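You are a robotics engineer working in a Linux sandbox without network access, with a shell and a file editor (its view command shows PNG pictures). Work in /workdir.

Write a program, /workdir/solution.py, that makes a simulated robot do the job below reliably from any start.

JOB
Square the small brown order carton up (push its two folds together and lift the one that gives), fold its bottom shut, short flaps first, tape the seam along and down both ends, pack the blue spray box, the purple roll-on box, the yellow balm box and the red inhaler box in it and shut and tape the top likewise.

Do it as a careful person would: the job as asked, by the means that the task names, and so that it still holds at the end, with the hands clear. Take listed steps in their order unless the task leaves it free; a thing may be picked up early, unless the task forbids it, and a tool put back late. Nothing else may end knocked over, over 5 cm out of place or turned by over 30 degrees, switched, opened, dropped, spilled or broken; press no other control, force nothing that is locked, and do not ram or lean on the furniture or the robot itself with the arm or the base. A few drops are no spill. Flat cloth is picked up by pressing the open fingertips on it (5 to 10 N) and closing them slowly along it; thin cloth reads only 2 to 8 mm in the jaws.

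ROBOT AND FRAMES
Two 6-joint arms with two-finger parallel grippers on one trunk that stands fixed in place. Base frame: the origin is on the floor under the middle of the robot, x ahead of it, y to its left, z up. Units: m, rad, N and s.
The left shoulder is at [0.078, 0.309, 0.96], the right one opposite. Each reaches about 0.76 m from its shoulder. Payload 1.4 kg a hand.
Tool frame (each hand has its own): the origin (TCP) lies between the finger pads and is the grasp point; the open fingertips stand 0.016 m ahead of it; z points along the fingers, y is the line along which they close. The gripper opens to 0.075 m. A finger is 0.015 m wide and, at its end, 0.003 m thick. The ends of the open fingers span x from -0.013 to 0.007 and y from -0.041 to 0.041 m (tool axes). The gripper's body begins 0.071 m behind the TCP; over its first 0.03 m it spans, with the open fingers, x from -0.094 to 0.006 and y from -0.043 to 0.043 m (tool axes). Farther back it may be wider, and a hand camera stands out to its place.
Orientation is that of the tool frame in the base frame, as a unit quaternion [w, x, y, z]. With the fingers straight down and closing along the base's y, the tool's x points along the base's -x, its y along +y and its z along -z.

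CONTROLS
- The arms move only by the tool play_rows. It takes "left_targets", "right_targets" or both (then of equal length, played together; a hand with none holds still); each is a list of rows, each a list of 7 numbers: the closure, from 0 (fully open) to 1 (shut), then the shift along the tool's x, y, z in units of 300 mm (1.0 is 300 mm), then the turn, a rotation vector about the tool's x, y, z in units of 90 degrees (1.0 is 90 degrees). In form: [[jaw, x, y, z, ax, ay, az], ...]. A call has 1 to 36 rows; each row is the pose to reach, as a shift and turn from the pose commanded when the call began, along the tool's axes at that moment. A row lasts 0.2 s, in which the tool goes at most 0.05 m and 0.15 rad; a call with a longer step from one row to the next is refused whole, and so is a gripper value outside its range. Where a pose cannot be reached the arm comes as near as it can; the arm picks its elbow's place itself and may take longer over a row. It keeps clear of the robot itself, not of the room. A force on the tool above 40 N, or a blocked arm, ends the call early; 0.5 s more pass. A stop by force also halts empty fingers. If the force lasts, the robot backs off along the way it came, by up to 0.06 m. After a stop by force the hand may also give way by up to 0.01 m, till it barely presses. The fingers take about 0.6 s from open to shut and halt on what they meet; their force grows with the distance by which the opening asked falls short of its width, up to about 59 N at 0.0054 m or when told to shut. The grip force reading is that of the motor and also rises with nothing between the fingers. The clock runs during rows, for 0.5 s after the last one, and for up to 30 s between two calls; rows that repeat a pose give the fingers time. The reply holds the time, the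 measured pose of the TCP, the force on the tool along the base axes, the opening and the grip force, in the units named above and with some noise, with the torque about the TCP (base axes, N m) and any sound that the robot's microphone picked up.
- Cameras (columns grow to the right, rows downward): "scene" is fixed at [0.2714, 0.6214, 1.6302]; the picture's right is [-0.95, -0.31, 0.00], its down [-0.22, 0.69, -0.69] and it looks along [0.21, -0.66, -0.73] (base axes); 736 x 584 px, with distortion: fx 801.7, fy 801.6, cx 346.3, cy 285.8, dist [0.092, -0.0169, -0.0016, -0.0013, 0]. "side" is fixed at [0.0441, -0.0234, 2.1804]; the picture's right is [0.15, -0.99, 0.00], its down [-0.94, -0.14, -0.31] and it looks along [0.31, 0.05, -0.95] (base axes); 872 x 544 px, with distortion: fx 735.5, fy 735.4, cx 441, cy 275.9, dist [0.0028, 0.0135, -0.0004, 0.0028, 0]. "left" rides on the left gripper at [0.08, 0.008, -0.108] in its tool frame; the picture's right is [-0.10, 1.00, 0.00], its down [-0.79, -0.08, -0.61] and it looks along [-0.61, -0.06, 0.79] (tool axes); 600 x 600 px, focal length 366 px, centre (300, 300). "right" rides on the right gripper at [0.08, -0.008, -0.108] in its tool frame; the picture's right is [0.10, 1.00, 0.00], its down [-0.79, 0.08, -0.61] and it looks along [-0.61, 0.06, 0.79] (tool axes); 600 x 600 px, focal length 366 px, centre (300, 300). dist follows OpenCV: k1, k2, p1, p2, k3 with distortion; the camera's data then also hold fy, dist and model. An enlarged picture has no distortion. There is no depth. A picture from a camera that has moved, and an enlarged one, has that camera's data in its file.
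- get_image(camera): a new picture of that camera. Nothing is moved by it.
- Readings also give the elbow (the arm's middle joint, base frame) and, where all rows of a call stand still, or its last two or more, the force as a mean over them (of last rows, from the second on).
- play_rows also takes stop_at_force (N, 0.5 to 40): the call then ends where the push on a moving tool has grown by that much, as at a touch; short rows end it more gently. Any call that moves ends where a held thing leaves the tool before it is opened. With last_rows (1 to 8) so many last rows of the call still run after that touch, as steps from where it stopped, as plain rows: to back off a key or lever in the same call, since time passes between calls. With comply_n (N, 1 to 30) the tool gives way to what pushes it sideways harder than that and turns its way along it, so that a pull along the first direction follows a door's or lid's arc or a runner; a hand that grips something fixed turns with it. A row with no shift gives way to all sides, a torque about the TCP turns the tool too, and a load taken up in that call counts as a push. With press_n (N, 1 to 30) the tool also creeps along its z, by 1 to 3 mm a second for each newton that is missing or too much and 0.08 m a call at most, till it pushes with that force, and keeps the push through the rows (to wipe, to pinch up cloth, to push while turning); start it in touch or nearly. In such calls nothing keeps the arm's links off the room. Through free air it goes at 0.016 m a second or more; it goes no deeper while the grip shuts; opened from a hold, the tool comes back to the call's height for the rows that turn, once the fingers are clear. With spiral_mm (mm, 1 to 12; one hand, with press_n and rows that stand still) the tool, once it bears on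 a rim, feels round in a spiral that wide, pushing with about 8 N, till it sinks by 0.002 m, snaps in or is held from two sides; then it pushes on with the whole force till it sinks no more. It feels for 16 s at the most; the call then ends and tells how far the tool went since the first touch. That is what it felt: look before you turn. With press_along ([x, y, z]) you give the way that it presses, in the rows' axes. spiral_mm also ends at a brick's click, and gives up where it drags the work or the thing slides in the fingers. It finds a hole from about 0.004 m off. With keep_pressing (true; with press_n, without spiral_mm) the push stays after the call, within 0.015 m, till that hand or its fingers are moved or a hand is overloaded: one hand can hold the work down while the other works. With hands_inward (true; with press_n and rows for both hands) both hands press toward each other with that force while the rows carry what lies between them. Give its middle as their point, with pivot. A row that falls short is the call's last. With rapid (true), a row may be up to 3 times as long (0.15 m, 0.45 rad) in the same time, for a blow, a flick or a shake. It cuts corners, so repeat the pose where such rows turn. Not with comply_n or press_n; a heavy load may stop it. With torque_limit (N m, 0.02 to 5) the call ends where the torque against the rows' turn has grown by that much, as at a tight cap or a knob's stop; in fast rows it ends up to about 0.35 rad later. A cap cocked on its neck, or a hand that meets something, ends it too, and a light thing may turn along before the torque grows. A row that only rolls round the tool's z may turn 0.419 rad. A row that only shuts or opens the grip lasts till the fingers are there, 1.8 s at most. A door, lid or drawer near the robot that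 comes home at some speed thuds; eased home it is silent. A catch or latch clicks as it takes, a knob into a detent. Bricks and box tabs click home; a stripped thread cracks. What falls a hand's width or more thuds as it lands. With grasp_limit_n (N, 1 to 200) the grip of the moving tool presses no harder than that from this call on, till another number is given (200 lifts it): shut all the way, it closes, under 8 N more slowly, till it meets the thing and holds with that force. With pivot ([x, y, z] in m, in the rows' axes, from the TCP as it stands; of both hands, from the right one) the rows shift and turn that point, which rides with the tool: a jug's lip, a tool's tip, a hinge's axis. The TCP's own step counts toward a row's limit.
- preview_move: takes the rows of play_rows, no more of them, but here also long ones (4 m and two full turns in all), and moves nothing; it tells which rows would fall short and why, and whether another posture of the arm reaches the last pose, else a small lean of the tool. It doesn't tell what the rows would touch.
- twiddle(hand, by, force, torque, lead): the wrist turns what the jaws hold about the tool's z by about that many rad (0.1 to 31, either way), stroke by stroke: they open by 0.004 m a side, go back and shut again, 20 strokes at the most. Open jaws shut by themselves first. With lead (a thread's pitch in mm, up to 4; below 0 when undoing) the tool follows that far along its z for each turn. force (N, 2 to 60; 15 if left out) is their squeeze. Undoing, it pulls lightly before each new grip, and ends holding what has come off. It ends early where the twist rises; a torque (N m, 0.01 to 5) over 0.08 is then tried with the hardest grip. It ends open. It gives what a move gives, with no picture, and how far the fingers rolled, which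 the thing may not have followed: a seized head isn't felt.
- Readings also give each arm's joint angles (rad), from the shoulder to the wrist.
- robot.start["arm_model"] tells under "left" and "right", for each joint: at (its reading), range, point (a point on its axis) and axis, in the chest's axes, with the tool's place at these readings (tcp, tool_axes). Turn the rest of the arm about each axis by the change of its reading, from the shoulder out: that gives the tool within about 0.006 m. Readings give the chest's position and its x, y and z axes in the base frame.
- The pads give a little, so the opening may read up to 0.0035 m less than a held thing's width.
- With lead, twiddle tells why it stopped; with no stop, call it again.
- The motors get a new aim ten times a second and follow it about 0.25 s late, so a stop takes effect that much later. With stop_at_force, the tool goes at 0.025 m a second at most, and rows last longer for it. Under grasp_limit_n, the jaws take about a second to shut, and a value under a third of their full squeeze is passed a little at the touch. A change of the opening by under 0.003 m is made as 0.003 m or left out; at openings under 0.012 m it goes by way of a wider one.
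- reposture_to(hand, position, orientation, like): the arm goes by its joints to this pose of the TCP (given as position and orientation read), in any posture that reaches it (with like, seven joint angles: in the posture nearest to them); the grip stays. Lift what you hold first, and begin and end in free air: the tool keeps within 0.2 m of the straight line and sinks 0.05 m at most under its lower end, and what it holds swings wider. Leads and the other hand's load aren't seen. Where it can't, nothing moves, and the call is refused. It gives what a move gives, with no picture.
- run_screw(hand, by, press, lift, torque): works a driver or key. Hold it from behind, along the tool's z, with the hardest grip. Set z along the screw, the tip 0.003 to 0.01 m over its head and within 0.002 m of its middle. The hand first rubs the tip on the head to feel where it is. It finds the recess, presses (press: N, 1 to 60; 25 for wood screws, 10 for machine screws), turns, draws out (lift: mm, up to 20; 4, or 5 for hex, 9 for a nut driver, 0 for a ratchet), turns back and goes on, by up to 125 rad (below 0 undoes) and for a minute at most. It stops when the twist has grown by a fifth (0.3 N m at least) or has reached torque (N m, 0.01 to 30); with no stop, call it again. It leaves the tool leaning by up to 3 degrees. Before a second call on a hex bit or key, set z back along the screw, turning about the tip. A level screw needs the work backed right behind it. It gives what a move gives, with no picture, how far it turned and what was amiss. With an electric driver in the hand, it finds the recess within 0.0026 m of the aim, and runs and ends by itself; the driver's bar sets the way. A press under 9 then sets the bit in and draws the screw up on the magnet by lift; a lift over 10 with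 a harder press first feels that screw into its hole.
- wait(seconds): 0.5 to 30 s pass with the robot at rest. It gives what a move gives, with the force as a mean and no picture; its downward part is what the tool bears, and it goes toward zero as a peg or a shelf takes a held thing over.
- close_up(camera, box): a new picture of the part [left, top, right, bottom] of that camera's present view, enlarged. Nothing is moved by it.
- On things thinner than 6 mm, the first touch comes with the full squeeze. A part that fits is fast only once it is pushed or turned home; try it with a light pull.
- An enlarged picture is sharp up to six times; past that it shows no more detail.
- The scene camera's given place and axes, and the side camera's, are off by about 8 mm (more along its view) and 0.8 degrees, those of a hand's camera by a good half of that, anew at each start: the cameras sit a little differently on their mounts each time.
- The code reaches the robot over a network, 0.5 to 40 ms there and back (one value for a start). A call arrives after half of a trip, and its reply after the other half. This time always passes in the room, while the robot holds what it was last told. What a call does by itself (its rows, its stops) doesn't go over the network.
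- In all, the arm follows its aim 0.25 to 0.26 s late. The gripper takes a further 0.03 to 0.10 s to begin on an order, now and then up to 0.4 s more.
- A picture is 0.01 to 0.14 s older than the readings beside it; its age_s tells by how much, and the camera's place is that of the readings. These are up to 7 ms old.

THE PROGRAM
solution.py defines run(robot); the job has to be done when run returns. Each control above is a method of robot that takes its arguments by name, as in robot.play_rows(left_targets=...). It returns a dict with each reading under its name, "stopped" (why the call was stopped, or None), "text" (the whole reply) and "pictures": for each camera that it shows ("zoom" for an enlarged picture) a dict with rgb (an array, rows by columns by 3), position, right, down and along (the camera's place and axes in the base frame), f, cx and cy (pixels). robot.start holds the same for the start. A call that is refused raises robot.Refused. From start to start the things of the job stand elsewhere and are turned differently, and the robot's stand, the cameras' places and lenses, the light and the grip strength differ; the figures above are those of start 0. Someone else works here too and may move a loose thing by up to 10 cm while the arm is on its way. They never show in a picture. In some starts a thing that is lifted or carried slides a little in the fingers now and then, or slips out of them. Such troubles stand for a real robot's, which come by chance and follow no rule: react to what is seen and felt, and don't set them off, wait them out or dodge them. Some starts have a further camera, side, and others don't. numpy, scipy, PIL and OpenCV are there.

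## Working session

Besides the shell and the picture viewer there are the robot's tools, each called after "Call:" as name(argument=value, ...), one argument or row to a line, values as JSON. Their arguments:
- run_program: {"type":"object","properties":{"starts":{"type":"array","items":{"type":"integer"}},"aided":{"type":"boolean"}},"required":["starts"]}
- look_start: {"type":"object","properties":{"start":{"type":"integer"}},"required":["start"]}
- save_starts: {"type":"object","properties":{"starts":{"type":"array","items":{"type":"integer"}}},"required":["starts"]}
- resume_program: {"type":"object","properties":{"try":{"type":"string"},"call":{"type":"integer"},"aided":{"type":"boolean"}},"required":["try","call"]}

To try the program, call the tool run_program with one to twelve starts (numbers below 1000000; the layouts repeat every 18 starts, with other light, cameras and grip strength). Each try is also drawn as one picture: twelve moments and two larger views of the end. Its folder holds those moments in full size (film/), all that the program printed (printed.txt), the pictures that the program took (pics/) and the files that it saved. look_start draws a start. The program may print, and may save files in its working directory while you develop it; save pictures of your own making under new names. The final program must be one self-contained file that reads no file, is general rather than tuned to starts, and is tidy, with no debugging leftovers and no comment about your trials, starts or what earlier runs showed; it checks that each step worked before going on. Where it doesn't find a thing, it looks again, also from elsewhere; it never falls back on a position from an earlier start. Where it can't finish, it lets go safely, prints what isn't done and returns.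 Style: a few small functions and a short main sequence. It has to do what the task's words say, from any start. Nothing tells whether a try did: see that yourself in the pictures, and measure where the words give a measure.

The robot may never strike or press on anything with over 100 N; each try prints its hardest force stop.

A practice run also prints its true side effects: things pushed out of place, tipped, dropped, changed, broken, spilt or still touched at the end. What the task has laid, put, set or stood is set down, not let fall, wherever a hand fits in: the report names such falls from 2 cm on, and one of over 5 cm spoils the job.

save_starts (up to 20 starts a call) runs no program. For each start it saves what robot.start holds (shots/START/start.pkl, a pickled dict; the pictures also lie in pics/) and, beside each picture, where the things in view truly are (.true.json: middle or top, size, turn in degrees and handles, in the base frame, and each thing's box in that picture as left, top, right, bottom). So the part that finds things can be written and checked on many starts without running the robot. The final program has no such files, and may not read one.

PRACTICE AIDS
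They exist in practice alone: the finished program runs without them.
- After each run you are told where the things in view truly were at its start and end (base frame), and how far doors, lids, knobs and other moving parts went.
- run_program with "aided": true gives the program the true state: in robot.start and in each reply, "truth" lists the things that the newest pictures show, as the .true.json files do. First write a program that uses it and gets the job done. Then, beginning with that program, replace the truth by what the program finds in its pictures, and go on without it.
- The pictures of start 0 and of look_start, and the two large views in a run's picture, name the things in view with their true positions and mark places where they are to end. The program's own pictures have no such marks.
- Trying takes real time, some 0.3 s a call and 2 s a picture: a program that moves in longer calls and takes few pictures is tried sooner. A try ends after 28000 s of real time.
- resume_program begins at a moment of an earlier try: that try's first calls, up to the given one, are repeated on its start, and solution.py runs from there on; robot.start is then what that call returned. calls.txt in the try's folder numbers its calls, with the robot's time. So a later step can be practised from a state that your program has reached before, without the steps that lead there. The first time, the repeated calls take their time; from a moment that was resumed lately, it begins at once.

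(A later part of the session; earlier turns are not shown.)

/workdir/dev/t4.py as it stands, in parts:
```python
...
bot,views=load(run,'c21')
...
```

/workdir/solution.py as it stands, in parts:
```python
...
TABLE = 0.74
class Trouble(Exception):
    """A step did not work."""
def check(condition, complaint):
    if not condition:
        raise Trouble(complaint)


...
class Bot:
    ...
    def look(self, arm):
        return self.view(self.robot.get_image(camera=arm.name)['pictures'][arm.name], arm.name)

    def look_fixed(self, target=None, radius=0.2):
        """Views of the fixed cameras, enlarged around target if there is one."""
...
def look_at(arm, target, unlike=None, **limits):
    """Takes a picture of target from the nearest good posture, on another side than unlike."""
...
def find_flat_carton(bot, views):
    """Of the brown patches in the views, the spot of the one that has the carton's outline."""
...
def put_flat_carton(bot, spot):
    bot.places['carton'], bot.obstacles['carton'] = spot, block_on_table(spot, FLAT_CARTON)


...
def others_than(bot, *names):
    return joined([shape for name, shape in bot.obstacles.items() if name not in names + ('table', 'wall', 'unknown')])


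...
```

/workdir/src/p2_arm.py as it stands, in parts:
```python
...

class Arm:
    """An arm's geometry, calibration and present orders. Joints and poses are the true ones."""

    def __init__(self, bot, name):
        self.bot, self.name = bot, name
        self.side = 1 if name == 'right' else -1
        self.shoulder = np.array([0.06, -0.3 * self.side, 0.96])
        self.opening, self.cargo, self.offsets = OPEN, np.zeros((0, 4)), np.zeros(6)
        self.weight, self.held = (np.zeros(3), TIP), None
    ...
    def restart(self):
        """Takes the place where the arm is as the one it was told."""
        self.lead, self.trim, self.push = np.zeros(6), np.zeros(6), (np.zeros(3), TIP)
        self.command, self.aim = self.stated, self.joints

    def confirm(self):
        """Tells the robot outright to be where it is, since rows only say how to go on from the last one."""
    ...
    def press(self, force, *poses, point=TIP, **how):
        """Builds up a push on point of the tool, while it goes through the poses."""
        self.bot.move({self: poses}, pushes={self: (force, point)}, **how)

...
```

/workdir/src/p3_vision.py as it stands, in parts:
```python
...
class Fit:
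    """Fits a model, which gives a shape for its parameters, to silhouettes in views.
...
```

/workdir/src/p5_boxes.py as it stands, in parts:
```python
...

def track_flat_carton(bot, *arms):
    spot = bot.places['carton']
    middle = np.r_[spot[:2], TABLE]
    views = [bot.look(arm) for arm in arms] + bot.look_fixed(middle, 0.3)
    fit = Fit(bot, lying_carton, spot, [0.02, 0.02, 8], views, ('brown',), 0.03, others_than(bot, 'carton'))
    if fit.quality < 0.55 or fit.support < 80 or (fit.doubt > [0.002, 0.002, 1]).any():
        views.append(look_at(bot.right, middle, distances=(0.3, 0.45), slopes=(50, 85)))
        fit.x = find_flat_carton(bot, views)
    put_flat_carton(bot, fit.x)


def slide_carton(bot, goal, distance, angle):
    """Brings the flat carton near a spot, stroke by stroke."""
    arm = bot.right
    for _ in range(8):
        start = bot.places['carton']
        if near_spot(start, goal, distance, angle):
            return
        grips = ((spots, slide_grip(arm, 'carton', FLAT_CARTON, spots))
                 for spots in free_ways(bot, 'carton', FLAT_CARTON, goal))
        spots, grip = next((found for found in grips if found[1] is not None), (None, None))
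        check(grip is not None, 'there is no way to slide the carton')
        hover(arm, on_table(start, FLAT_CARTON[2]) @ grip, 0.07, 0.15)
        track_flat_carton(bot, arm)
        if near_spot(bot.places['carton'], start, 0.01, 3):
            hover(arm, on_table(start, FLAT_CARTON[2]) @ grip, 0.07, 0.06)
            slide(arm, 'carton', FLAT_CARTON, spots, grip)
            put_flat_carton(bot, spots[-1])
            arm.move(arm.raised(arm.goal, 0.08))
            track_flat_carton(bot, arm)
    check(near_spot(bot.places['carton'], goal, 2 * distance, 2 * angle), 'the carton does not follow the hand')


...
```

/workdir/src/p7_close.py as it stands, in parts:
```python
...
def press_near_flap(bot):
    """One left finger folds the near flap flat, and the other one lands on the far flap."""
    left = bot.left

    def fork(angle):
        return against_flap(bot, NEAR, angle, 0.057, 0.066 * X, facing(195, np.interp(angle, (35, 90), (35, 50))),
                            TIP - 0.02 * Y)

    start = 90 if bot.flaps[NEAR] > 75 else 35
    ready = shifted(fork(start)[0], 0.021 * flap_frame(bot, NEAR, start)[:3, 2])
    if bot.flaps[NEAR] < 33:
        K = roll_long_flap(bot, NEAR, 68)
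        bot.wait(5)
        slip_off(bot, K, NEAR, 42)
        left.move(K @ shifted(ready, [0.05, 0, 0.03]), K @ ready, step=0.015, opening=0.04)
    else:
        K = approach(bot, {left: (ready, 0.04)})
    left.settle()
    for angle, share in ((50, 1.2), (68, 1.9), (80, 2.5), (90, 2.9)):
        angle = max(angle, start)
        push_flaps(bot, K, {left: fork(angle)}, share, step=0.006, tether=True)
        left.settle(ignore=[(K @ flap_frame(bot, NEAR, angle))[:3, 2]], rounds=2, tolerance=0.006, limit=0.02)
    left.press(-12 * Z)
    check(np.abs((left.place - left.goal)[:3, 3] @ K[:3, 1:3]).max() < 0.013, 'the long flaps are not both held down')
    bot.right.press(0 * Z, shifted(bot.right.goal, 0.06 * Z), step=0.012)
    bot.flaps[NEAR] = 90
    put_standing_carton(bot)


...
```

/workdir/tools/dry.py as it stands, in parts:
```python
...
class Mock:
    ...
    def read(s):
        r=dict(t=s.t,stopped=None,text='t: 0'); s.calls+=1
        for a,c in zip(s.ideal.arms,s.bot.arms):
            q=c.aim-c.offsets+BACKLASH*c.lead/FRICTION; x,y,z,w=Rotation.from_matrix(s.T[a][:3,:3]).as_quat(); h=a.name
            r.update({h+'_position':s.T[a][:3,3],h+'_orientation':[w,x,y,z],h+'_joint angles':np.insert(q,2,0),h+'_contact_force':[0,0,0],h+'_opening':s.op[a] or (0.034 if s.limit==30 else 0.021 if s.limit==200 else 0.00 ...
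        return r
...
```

```bash
cd /workdir && ls runs/169_start5012/pics | grep png | tr '\n' ' '; echo; sed -n '85,135p' runs/169_start5012/calls.txt | tr '\n' ';'; echo; P=runs/169_start5012/pics; F=$(ls $P/*.png | awk -F/ '{n=$NF+0; if(n>=88 && n<=150) print}' | head -12); echo $F; python3 tools/sheet.py v/a.png 4 400 $F; Q=runs/169_start5006/pics; G=$(ls $Q/*.png | awk -F/ '{n=$NF+0; print n, $0}' | sort -n | awk '$1>=1215 && $1<=1330{print $2}' | tail -n +1 | head -12); echo $G; python3 tools/sheet.py v/b.png 4 400 $G; grep -n -A28 "^def fold_flaps" src/p7_close.py src/p8_tape.py | cut -d- -f3-; grep -n -A22 "    def take" src/p2_arm.py; grep -n -B2 -A8 reposture src/p*.py | head -50; sed -n 40,75p src/p6_square.py
```

```text
000_left.png 000_right.png 000_scene.png 000_side.png 004_scene.png 005_side.png 006_zoom.png 007_zoom.png 010_left.png 012_left.png 015_left.png 017_left.png 020_left.png 023_left.png 025_left.png 028_left.png 033_right.png 036_right.png 038_right.png 041_right.png 043_right.png 046_right.png 048_right.png 051_right.png 053_scene.png 054_side.png 056_left.png 059_left.png 061_left.png 064_left.png 070_right.png 073_right.png 077_right.png 078_scene.png 079_side.png 083_right.png 084_zoom.png 085_zoom.png 087_right.png 105_right.png 106_zoom.png 107_zoom.png 109_right.png 112_right.png 113_zoom.png 114_zoom.png 116_right.png 130_left.png 134_scene.png 135_side.png 139_left.png 143_scene.png 144_side.png 145_zoom.png 146_zoom.png 148_right.png 149_scene.png 150_side.png 151_zoom.png 152_zoom.png 153_zoom.png 154_zoom.png 155_zoom.png 156_zoom.png 158_right.png 160_right.png 164_scene.png 165_side.png 166_zoom.png 167_zoom.png 169_right.png 171_right.png 175_scene.png 176_side.png 179_right.png 180_zoom.png 181_zoom.png 183_right.png 196_left.png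 200_scene.png 201_side.png 205_left.png 209_scene.png 210_side.png 214_left.png 217_scene.png 218_side.png 231_left.png 234_scene.png 235_side.png 239_left.png 242_scene.png 243_side.png 247_left.png 250_scene.png 251_side.png 263_left.png 267_scene.png 268_side.png 272_left.png 275_scene.png 276_side.png 277_zoom.png 278_zoom.png 280_right.png 281_scene.png 282_side.png 283_zoom.png 284_zoom.png 285_zoom.png 286_zoom.png 288_left.png 290_left.png 293_scene.png 294_side.png 295_zoom.png 296_zoom.png 298_right.png 300_right.png 303_scene.png 304_side.png 305_zoom.png 306_zoom.png 308_right.png 310_right.png 313_scene.png 314_side.png 317_right.png 318_zoom.png 319_zoom.png 321_right.png 334_left.png 337_scene.png 338_side.png 342_left.png 345_scene.png 346_side.png 350_left.png 353_scene.png 354_side.png 366_left.png 369_scene.png 370_side.png 374_left.png 377_scene.png 378_side.png 382_left.png 385_scene.png 386_side.png 
85 169.9 s close_up;86 170.0 s close_up;87 171.8 s play_rows;88 171.8 s get_image;89 173.6 s play_rows;90 174.7 s play_rows;91 174.8 s get_image;92 174.8 s close_up;93 174.9 s close_up;94 176.8 s play_rows;95 176.8 s get_image;96 178.9 s play_rows;97 179.6 s play_rows;98 180.8 s play_rows;99 181.9 s play_rows;100 182.7 s play_rows;101 183.4 s play_rows;102 184.1 s play_rows;103 188.5 s play_rows;104 189.2 s play_rows;105 190.0 s play_rows;106 194.2 s play_rows;107 194.2 s get_image;108 198.4 s play_rows;109 199.2 s play_rows;110 199.2 s get_image;111 199.3 s get_image;112 204.1 s play_rows;113 204.9 s play_rows;114 209.7 s play_rows;115 209.7 s get_image;116 214.5 s play_rows;117 215.3 s play_rows;118 215.3 s get_image;119 215.4 s get_image;120 219.3 s close_up;121 219.3 s close_up;122 221.9 s play_rows;123 221.9 s get_image;124 222.0 s get_image;125 222.1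 s get_image;126 222.9 s close_up;127 223.0 s close_up;128 223.2 s close_up;129 223.2 s close_up;130 224.2 s close_up;131 224.3 s close_up;132 230.3 s play_rows;133 230.3 s get_image;134 232.4 s play_rows;135 232.5 s get_image;
runs/169_start5012/pics/105_right.png runs/169_start5012/pics/106_zoom.png runs/169_start5012/pics/107_zoom.png runs/169_start5012/pics/109_right.png runs/169_start5012/pics/112_right.png runs/169_start5012/pics/113_zoom.png runs/169_start5012/pics/114_zoom.png runs/169_start5012/pics/116_right.png runs/169_start5012/pics/130_left.png runs/169_start5012/pics/134_scene.png runs/169_start5012/pics/135_side.png runs/169_start5012/pics/139_left.png
runs/169_start5006/pics/1221_left.png runs/169_start5006/pics/1222_zoom.png runs/169_start5006/pics/1223_zoom.png runs/169_start5006/pics/1254_left.png runs/169_start5006/pics/1257_right.png runs/169_start5006/pics/1259_scene.png runs/169_start5006/pics/1260_side.png runs/169_start5006/pics/1261_zoom.png runs/169_start5006/pics/1262_zoom.png runs/169_start5006/pics/1264_right.png runs/169_start5006/pics/1265_scene.png runs/169_start5006/pics/1266_side.png
src/p7_close.py:351:def fold_flaps(bot):
    """Shuts the upper end, short flaps first; the left hand keeps holding it."""
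    (drag_carton if bot.flaps[FAR] < 15 else shove_carton)(bot, work_spot(bot))
    if bot.flaps[[LEFT_END, RIGHT_END]].min() < 75:
        true_up(bot)
        fold_short_flaps(bot)
    press_far_flap(bot)
    press_near_flap(bot)
365:    def take(self, reply, single=False, patience=0):
366-        """Notes a reply; gives by arm the row that fell a little short and ended the call. Any worse end is trouble."""
367-        self.readings, self.snapped = reply, self.snapped or 'snap' in reply['text']
368-        short = {arm: shortfall(reply['text'], arm) for arm in self.arms
369-                 if arm.name + ' hand out of reach' in reply['text']}
370-        harmless = single or all(patience and gap < 0.015 and angle < 0.1 for _, gap, angle in short.values())
371-        if reply['stopped'] or not harmless:
372-            for arm in self.arms:
373-                arm.restart()
374-                arm.confirm()
375-            raise Trouble('a move ended early: %s' % (reply['stopped'] or 'out of reach'))
376-        return {arm: int(row) for arm, (row, _, _) in short.items()}
377-
378-    def wait(self, seconds):
379-        self.take(self.robot.wait(seconds=seconds))
380-
381-    def move(self, paths, step=0.025, angle=6, pushes=None, opening=None, tether=False):
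382-        """Moves hands together in straight lines through their poses; pushes grow on the way."""
383-        legs = max(1, *map(len, paths.values()))
384-        stops = {arm: ([arm.goal, *poses] + [(arm.goal, *poses)[-1]] * legs)[:legs + 1]
385-                 for arm, poses in paths.items()}
386-        counts = [int(max(steps_between(T[k], T[k + 1], step, angle) for T in stops.values())) + (3 if pushes else 1)
387-                  for k in range(legs)]
src/p2_arm.py-108-        self.command = self.stated
src/p2_arm.py-109-        with contextlib.suppress(self.bot.robot.Refused):
src/p2_arm.py:110:            self.bot.readings = self.bot.robot.reposture_to(hand=self.name, position=position, orientation=orientation,
src/p2_arm.py-111-                                                            like=like)
src/p2_arm.py-112-
src/p2_arm.py-113-    def reading(self, what):
src/p2_arm.py-114-        return np.array(self.bot.readings[self.name + '_' + what])
src/p2_arm.py-115-
src/p2_arm.py-116-    @property
src/p2_arm.py-117-    def encoders(self):
src/p2_arm.py-118-        return np.delete(self.reading('joint angles'), 2) - BACKLASH * self.lead / FRICTION
def carton_views(bot, slopes):
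    """Views of the carton from both hands, which keep well off it, and from the fixed cameras."""
    check(not any(arm.busy for arm in bot.arms), 'the carton is not where it should be')
    middle, views = on_table(bot.places['carton'], 0.08)[:3, 3], []
    height = WIDE + 0.03 if bot.lying else stand_height(bot) + LEGS
    rest(*bot.arms)
    for arm in bot.arms:
        with contextlib.suppress(Trouble), supposing(bot, carton=block_on_table(bot.places['carton'],
                                                                                (0.34, 0.34, height))):
            views.append(look_at(arm, middle, distances=(0.33, 0.55), slopes=slopes, margin=0.03))
        rest(arm)
    return views + bot.look_fixed()


def lying_fits(bot, views):
    """Fits of the lying carton, begun where it was and wherever else the views suggest."""
    front, spot = front_wall(bot), bot.places['carton']
    for fold in (90,) if bot.seams else (2, 30, 55, 85):
        size = (LONG + WIDE * way(fold)[0], LONG_WALL + FLAP * (1 if bot.seams else 2), CARD + WIDE * way(fold)[1])
        found = locate(views, CARD_AND_TAPE, size, Map(spot[:2], (0.3, 0.3)), np.arange(-180, 0, 6))[1]
        starts = [lying_spot(front, fold)]
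        for heading in found[2] + np.array((0, 90, 180, -90) if bot.seams else (0,)):
            starts.append(np.r_[found[:2], heading] + FLAP / 2 * bool(bot.seams) * way(heading + 90))
        yield from (fit_lying_carton(bot, start, fold, views, 0.04) for start in starts)


def track_lying_carton(bot, *arms):
    """Finds where the carton lies on its front wall, and how far it is open."""
    views = [bot.look(arm) for arm in arms] + bot.look_fixed(at(front_wall(bot), 0.05 * Z), 0.28)
    if not accept_lying_carton(bot, fit_lying_carton(bot, bot.places['carton'], bot.fold, views, 0.03)):
        fits = lying_fits(bot, views + carton_views(bot, (35, 80)))
        check(accept_lying_carton(bot, max(fits, key=lambda fit: fit.support)), 'the lying carton is not clearly seen')


def right_fold(fold):
    """Where the right fold is in the front wall's frame."""
```

View /workdir/v/a.png

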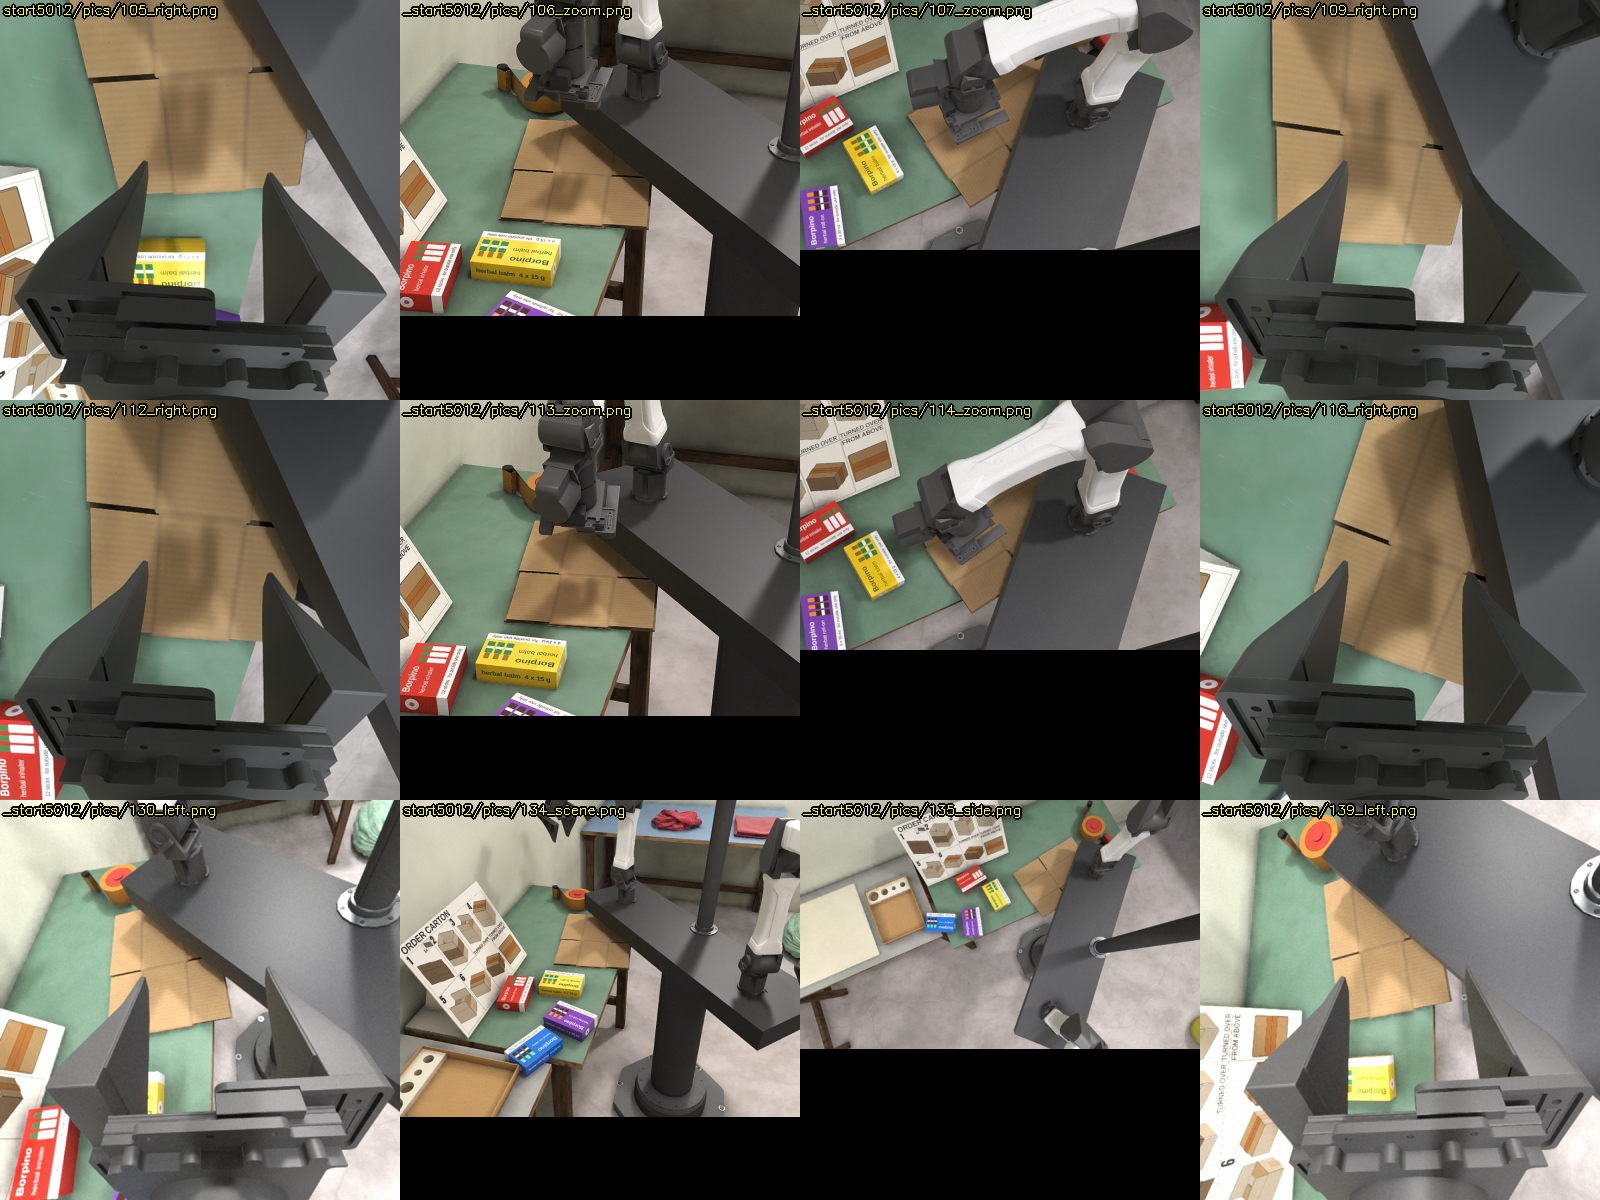

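View /workdir/v/b.png

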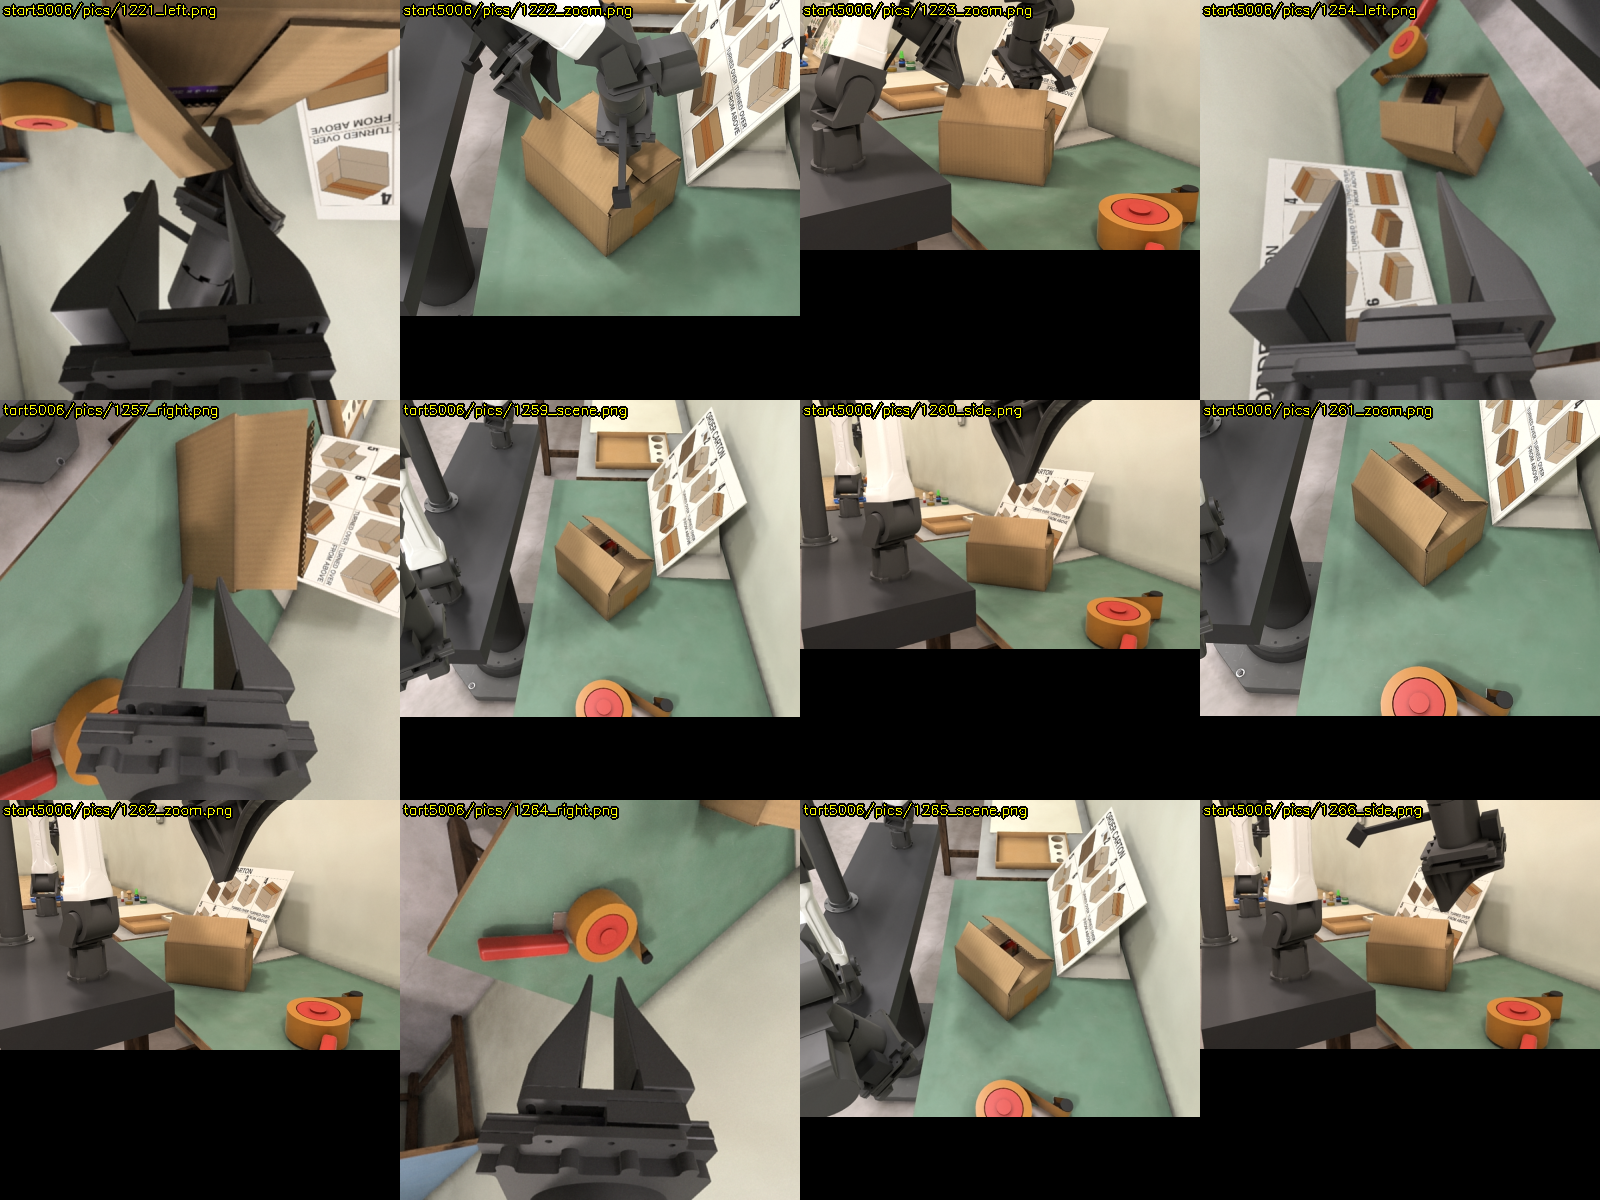

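```bash
cd /workdir && python3 - <<'EOF'
f='src/p5_boxes.py'; t=open(f).read()
a=t[t.index("def track_flat_carton"):t.index("def slide_carton")]
b='''def track_flat_carton(bot, *arms):
    """Looks at the flat carton where it should be; more views make up for an outline that is partly hidden."""
    spot = bot.places['carton']
    middle = np.r_[spot[:2], TABLE]
    views = [bot.look(arm) for arm in arms] + bot.look_fixed(middle, 0.3)
    for least in (0.55, 0.5, 0.35):
        if least < 0.55:
            views.append(look_at(bot.right, middle, views[-1], distances=(0.3, 0.45), slopes=(50, 85)))
            with contextlib.suppress(Trouble):
                return put_flat_carton(bot, find_flat_carton(bot, views))
        fit = Fit(bot, lying_carton, spot, [0.02, 0.02, 8], views, ('brown',), 0.03, others_than(bot, 'carton'))
        if fit.quality >= least and fit.support >= 80 and (fit.doubt <= [0.002, 0.002, 1]).all():
            return put_flat_carton(bot, fit.x)
    raise Trouble('the flat carton is not in sight')


'''
open(f,'w').write(t.replace(a,b))
EOF
python3 tools/build.py final && python3 -c "import solution" && grep -n "self.place\b" src/p3_vision.py | head -3; grep -n -A6 "^class View" src/p3_vision.py; md5sum solution.py
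```

```text
27:        self.place = self.stated = pose(picture['position'], Rotation.from_matrix(axes).as_matrix())
36:        local = at(inverse(self.place if place is None else place), points)
48:        local = at(inverse(self.place), points)
22:class View:
23-    """A picture, the true place of its camera and the balls of the arms that hide things in it."""
24-
25-    def __init__(self, picture, camera=None, tint=1):
26-        axes = np.column_stack([picture['right'], picture['down'], picture['along']])
27-        self.place = self.stated = pose(picture['position'], Rotation.from_matrix(axes).as_matrix())
28-        self.focus = np.array([picture['f'], picture.get('fy', picture['f'])])
c6729686a5c7ba74356d4981ee57c0a9  solution.py
```

```bash
cd /workdir && Q=runs/169_start5006/pics; R=runs/169_start5017/pics; G=$(ls $Q/*.png | awk -F/ '{n=$NF+0; print n, $0}' | sort -n | awk '$1>=1060 && $1<=1223{print $2}'); echo $G | sed 's#runs/169_start5006/pics/##g'; python3 tools/sheet.py v/b.png 3 600 $Q/1221_left.png $Q/1222_zoom.png $Q/1223_zoom.png $(ls $Q/*.png | awk -F/ '{n=$NF+0; print n, $0}' | sort -n | awk '$1>=1285 && $1<=1300{print $2}' | head -3); grep -n reposture runs/169_start5006/calls.txt | cut -d: -f2 | tr '\n' ';'; echo; sed -n '1120,1180p' runs/169_start5006/calls.txt | tr '\n' ';'; echo; grep -n -A14 "^def work_spot\|^def approach" src/p*.py | cut -d- -f3-; grep -n -A26 "    def settle" src/p2_arm.py | tail -30; sed -n 224,233p src/p2_arm.py;  sed -n 385,402p src/p2_arm.py; sed -n 346,350p src/p7_close.py
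```

```text
1060_right.png 1061_zoom.png 1062_zoom.png 1068_right.png 1069_zoom.png 1070_zoom.png 1072_right.png 1073_zoom.png 1074_zoom.png 1085_right.png 1088_left.png 1089_zoom.png 1090_zoom.png 1104_left.png 1105_zoom.png 1106_zoom.png 1109_left.png 1110_right.png 1111_zoom.png 1112_zoom.png 1130_left.png 1131_zoom.png 1132_zoom.png 1154_left.png 1155_zoom.png 1156_zoom.png 1191_left.png 1194_right.png 1196_scene.png 1197_side.png 1198_zoom.png 1199_zoom.png 1201_left.png 1202_zoom.png 1203_zoom.png 1221_left.png 1222_zoom.png 1223_zoom.png
711 1141.5 s reposture_to;865 1348.1 s reposture_to;866 1348.8 s reposture_to;1115 1698.7 s reposture_to;1116 1699.5 s reposture_to;1177 1807.3 s reposture_to;1178 1808.0 s reposture_to;1236 1910.6 s reposture_to;1237 1911.4 s reposture_to;1292 2004.3 s reposture_to;1293 2005.1 s reposture_to;1348 2098.6 s reposture_to;1349 2099.3 s reposture_to;1404 2193.6 s reposture_to;1405 2194.3 s reposture_to;1466 2293.9 s reposture_to;1467 2294.7 s reposture_to;
1120 1705.3 s play_rows;1121 1706.4 s play_rows;1122 1707.2 s play_rows;1123 1708.1 s play_rows;1124 1710.5 s play_rows;1125 1715.4 s play_rows;1126 1721.6 s play_rows;1127 1722.3 s play_rows;1128 1723.1 s play_rows;1129 1726.3 s play_rows;1130 1726.4 s get_image;1131 1729.5 s play_rows;1132 1733.0 s play_rows;1133 1733.0 s get_image;1134 1736.4 s play_rows;1135 1736.4 s get_image;1136 1736.5 s get_image;1137 1743.5 s close_up;1138 1743.5 s close_up;1139 1750.3 s play_rows;1140 1750.3 s get_image;1141 1750.4 s close_up;1142 1750.4 s close_up;1143 1751.7 s play_rows;1144 1752.5 s play_rows;1145 1754.2 s play_rows;1146 1755.5 s play_rows;1147 1757.3 s play_rows;1148 1759.5 s play_rows;1149 1763.0 s play_rows;1150 1763.8 s play_rows;1151 1764.5 s play_rows;1152 1765.2 s play_rows;1153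 1768.4 s play_rows;1154 1769.5 s play_rows;1155 1770.7 s play_rows;1156 1772.4 s play_rows;1157 1774.8 s play_rows;1158 1778.3 s play_rows;1159 1783.2 s play_rows;1160 1783.3 s get_image;1161 1783.3 s close_up;1162 1783.4 s close_up;1163 1784.7 s play_rows;1164 1787.5 s play_rows;1165 1788.8 s play_rows;1166 1790.2 s play_rows;1167 1792.3 s play_rows;1168 1793.7 s play_rows;1169 1795.0 s play_rows;1170 1797.0 s play_rows;1171 1798.3 s play_rows;1172 1799.6 s play_rows;1173 1801.6 s play_rows;1174 1802.9 s play_rows;1175 1804.3 s play_rows;1176 1806.5 s play_rows;1177 1807.3 s reposture_to;1178 1808.0 s reposture_to;1179 1809.2 s play_rows;1180 1809.9 s play_rows;
src/p7_close.py:76:def approach(bot, stations):
    """Brings hands to poses in the carton's frame, with given openings, and looks at it from there."""
    for _ in range(3):
        start = bot.places['carton']
        for arm, (T, opening) in sorted(stations.items(), key=lambda station: -station[0].side):
            arm.travel(standing_pose(bot) @ T, opening)
        track_carton(bot, *stations)
        if near_spot(bot.places['carton'], start, 0.012, 5):
            return standing_pose(bot)
    raise Trouble('the carton keeps moving')


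def flap_frame(bot, k, angle):
    """At the middle of an upper flap's hinge: x along it, y toward its free edge, z outward."""
    return carton_shape(np.eye(4), bot.fold, [angle] * 4)[0][3 * k + 1] @ pose(-FLAP / 2 * Y)

src/p7_close.py:104:def work_spot(bot, aside=0):
    """The one place where both hands can do all their work on the carton, or one to the left of it."""
    return free_spot_near(bot, [0.415 - 0.4 * aside, aside - 0.17, 131], 0.1, 0.017, (LONG + 0.01, WIDE + 0.01),
                          (0.27, 0.05))


def flap_hold(bot, K, carried, tilts):
    """The best way to pinch the far flap of the carton at K and to take it through the poses carried.

    The tool may begin tilted about the hinge's direction; the carton then follows that tilt first.
    """
    choices = list(itertools.product((0.01, 0.04, -0.02), (52, 65, 40, 30), tilts))
    options = []
    for x, pitch, tilt in choices:
        hold = pinch(bot, FAR, x, FLAP - min(0.071 * way(pitch)[1] - 0.018, 0.038), pitch, bot.flaps[FAR])
280-        orders = []
281-        for q in route(self.clearance, self.aim, goal):
--
401:    def settle(self, *arms, ignore=(), rounds=3, tolerance=0.0015, limit=0.05):
402-        for _ in range(rounds):
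403-            before = [(arm.lead, arm.trim.copy()) for arm in arms]
404-            if max([arm.correct(ignore, limit) for arm in arms]) < tolerance:
405-                for arm, (lead, trim) in zip(arms, before):
406-                    arm.lead, arm.trim = lead, trim
407-                return
408-            self.send({arm: [arm.tethered(arm.order(arm.aim))] for arm in arms})
409-
410-    def eye(self, view, errors):
411-        """Where the camera of a view was, given the errors of arms and cameras."""
412-        k = CAMERAS.index(view.camera)
413-        if view.camera in self.fixed:
414-            whole = self.fixed[view.camera].stated
415-            return nudged(whole, errors[24 + 6 * k:][:6]) @ inverse(whole) @ view.stated
416-        arm, own = self.arms[k], errors[18 * k:][:18]
417-        foot, mount = arm.fixtures(own)
418-        return foot @ arm.links(view.encoders + own[:6])[-1] @ mount
419-
420-    def learn(self, shift, covariance):
421-        """Improves the calibration; both are given in units of its present doubt."""
422-        self.errors = self.errors + self.root @ shift
423-        self.root = self.root @ np.linalg.cholesky(covariance)
424-        for k, arm in enumerate(self.arms):
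425-            arm.calibrate(self.errors[18 * k:][:18])
426-        for view in self.fixed.values():
427-            view.place = self.eye(view, self.errors)
        told = q - self.offsets + self.lead * (1 + BACKLASH / FRICTION) - DROOP + strain
        told[2] = max(told[2], 0.32)
        return self.links(np.clip(told, JOINT_LOW + 0.005, JOINT_HIGH - 0.005))[-1]

    def tethered(self, T):
        """An order drawn in so far that the arm does not count as blocked if it stays where it is."""
        gap = (T - self.stated)[:3, 3]
        return shifted(T, -unit(gap) * max(0, np.linalg.norm(gap) - 0.058
                                           - 0.003 * np.linalg.norm(self.push[0] + self.weight[0])))

                 for arm, poses in paths.items()}
        counts = [int(max(steps_between(T[k], T[k + 1], step, angle) for T in stops.values())) + (3 if pushes else 1)
                  for k in range(legs)]
        plans = {arm: arm.solve(sum((line(T[k], T[k + 1], counts[k]) for k in range(legs)), []))
                 for arm, T in stops.items()}
        for arm, (_, room) in plans.items():
            check(room.min() > -0.04, 'the %s arm cannot follow a path' % arm.name)
        orders = {arm: [] for arm in plans}
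        for arm, (joints, _) in plans.items():
            force, point = (pushes or {}).get(arm, arm.push)
            arm.opening = arm.opening if opening is None else opening
            for q, present in zip(joints, np.linspace(arm.push[0], force, len(joints) + 1)[1:]):
                arm.push = (present, point)
                orders[arm].append(arm.tethered(arm.order(q)) if tether else arm.order(q))
        self.send(orders)

    def settle(self, *arms, ignore=(), rounds=3, tolerance=0.0015, limit=0.05):
        for _ in range(rounds):
    bot.right.press(0 * Z, shifted(bot.right.goal, 0.06 * Z), step=0.012)
    bot.flaps[NEAR] = 90
    put_standing_carton(bot)
```

View /workdir/v/b.png

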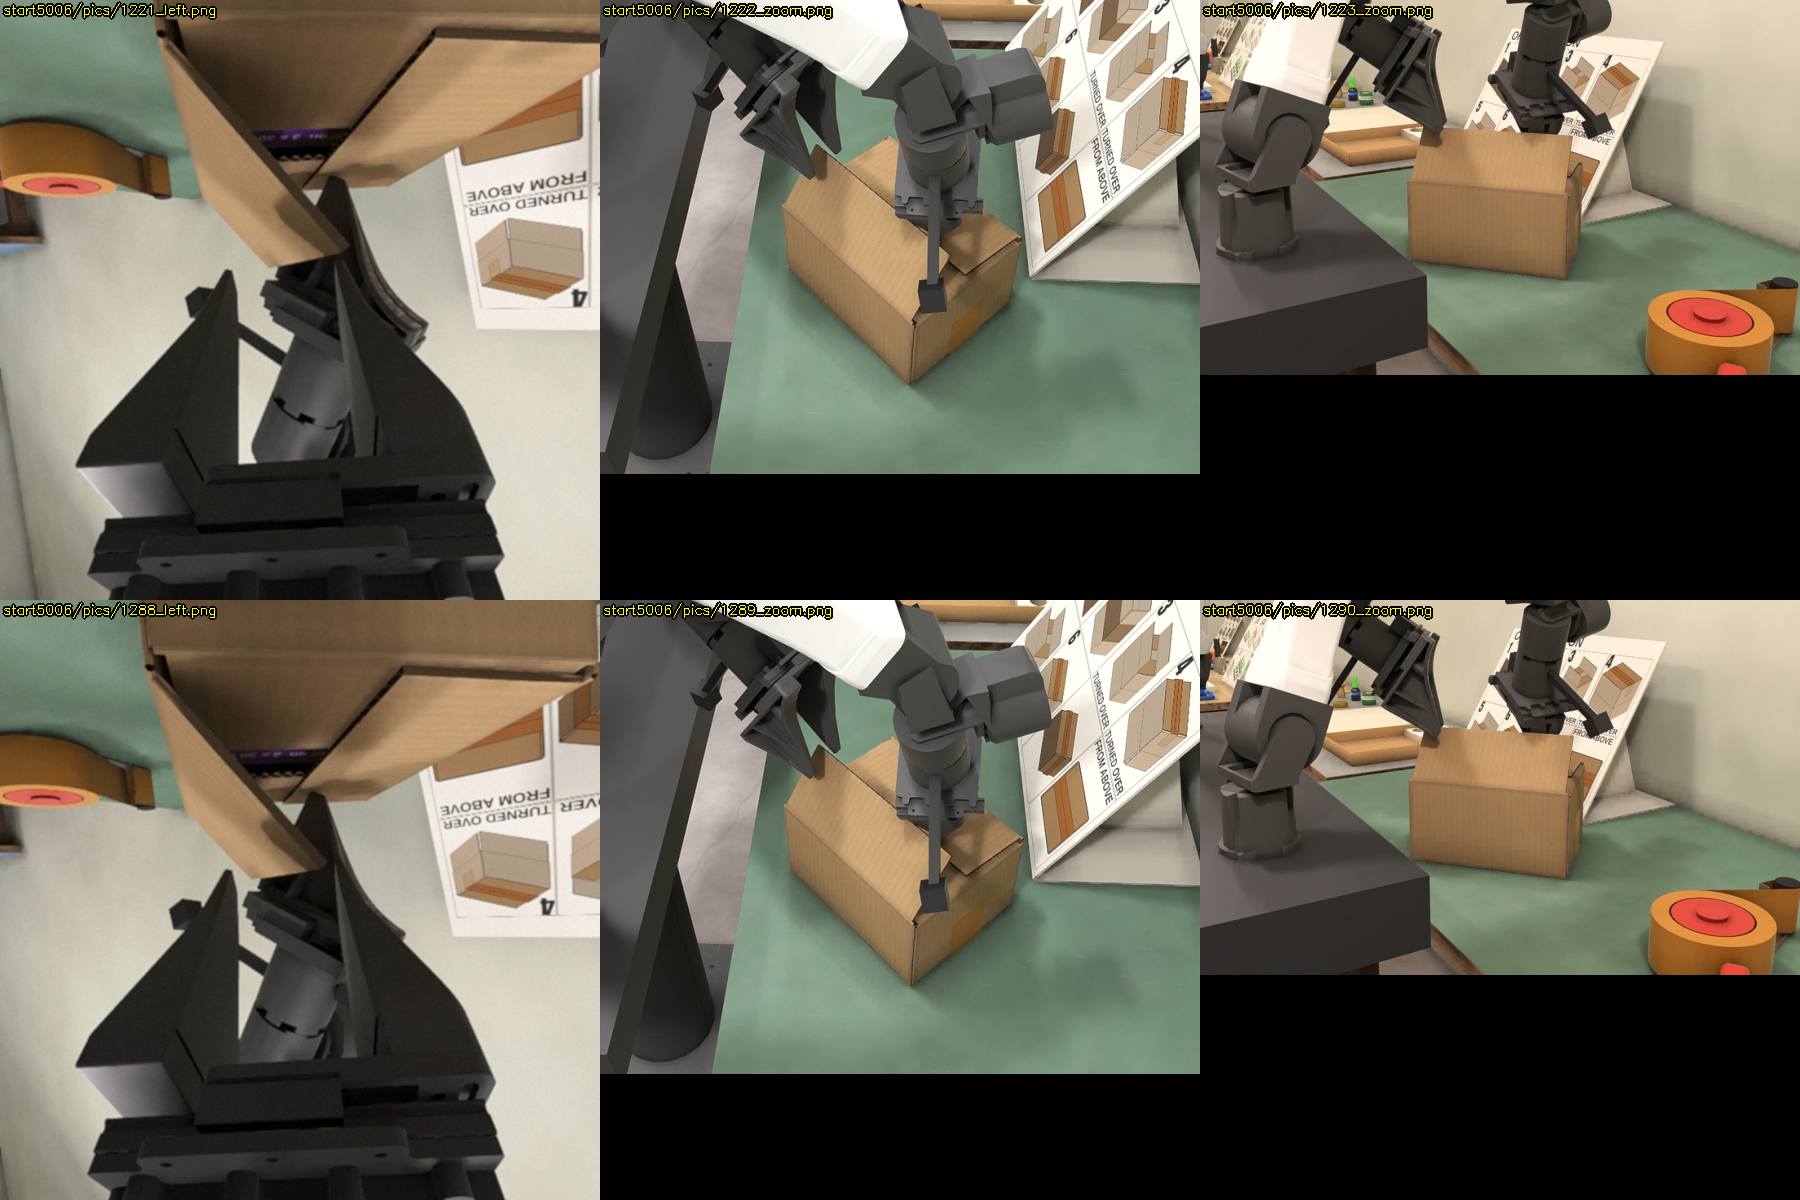

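```bash
cd /workdir && python3 - <<'EOF'
def s(f,a,b):
    t=open(f).read(); assert t.count(a)==1,(f,a); open(f,'w').write(t.replace(a,b))
s('src/p2_arm.py',"""                arm.restart()
                arm.confirm()
            raise""","""                arm.stalls += '(%s hand): the arm was blocked' % arm.name in str(reply['stopped'])
                arm.restart()
                arm.confirm()
            raise""")
t=open('src/p2_arm.py').read()
i=t.index('class Arm'); j=t.index('    def __init__',i); k=t.index('\n',j)+1
open('src/p2_arm.py','w').write(t[:k]+'        self.stalls = 0\n'+t[k:])
s('src/p7_close.py','''    """One left finger folds the near flap flat, and the other one lands on the far flap."""
    left = bot.left
''','''    """One left finger folds the near flap flat, and the other one lands on the far flap.

    An arm that has been blocked pushes more lightly.
    """
    left, firm = bot.left, max(0.85 ** bot.left.stalls, 0.55)
''')
s('src/p7_close.py',"{left: fork(angle)}, share, step","{left: fork(angle)}, max(firm * share, 1.2), step")
s('src/p7_close.py',"    left.press(-12 * Z)\n    check(np.abs","    left.press(-12 * firm * Z)\n    check(np.abs")
EOF
python3 tools/build.py final && python3 -c "import solution" && grep -n -A8 "^class Arm" src/p2_arm.py; grep -n stalls solution.py; awk 'length>120' solution.py | wc -l; cp solution.py /tmp/final_v3.py; md5sum solution.py
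```

```text
73:class Arm:
74-    """An arm's geometry, calibration and present orders. Joints and poses are the true ones."""
75-
76-    def __init__(self, bot, name):
77-        self.stalls = 0
78-        self.bot, self.name = bot, name
79-        self.side = 1 if name == 'right' else -1
80-        self.shoulder = np.array([0.06, -0.3 * self.side, 0.96])
81-        self.opening, self.cargo, self.offsets = OPEN, np.zeros((0, 4)), np.zeros(6)
227:        self.stalls = 0
524:                arm.stalls += '(%s hand): the arm was blocked' % arm.name in str(reply['stopped'])
2269:    left, firm = bot.left, max(0.85 ** bot.left.stalls, 0.55)
0
5429b590d9dc84288b4680ce105d4828  solution.py
```

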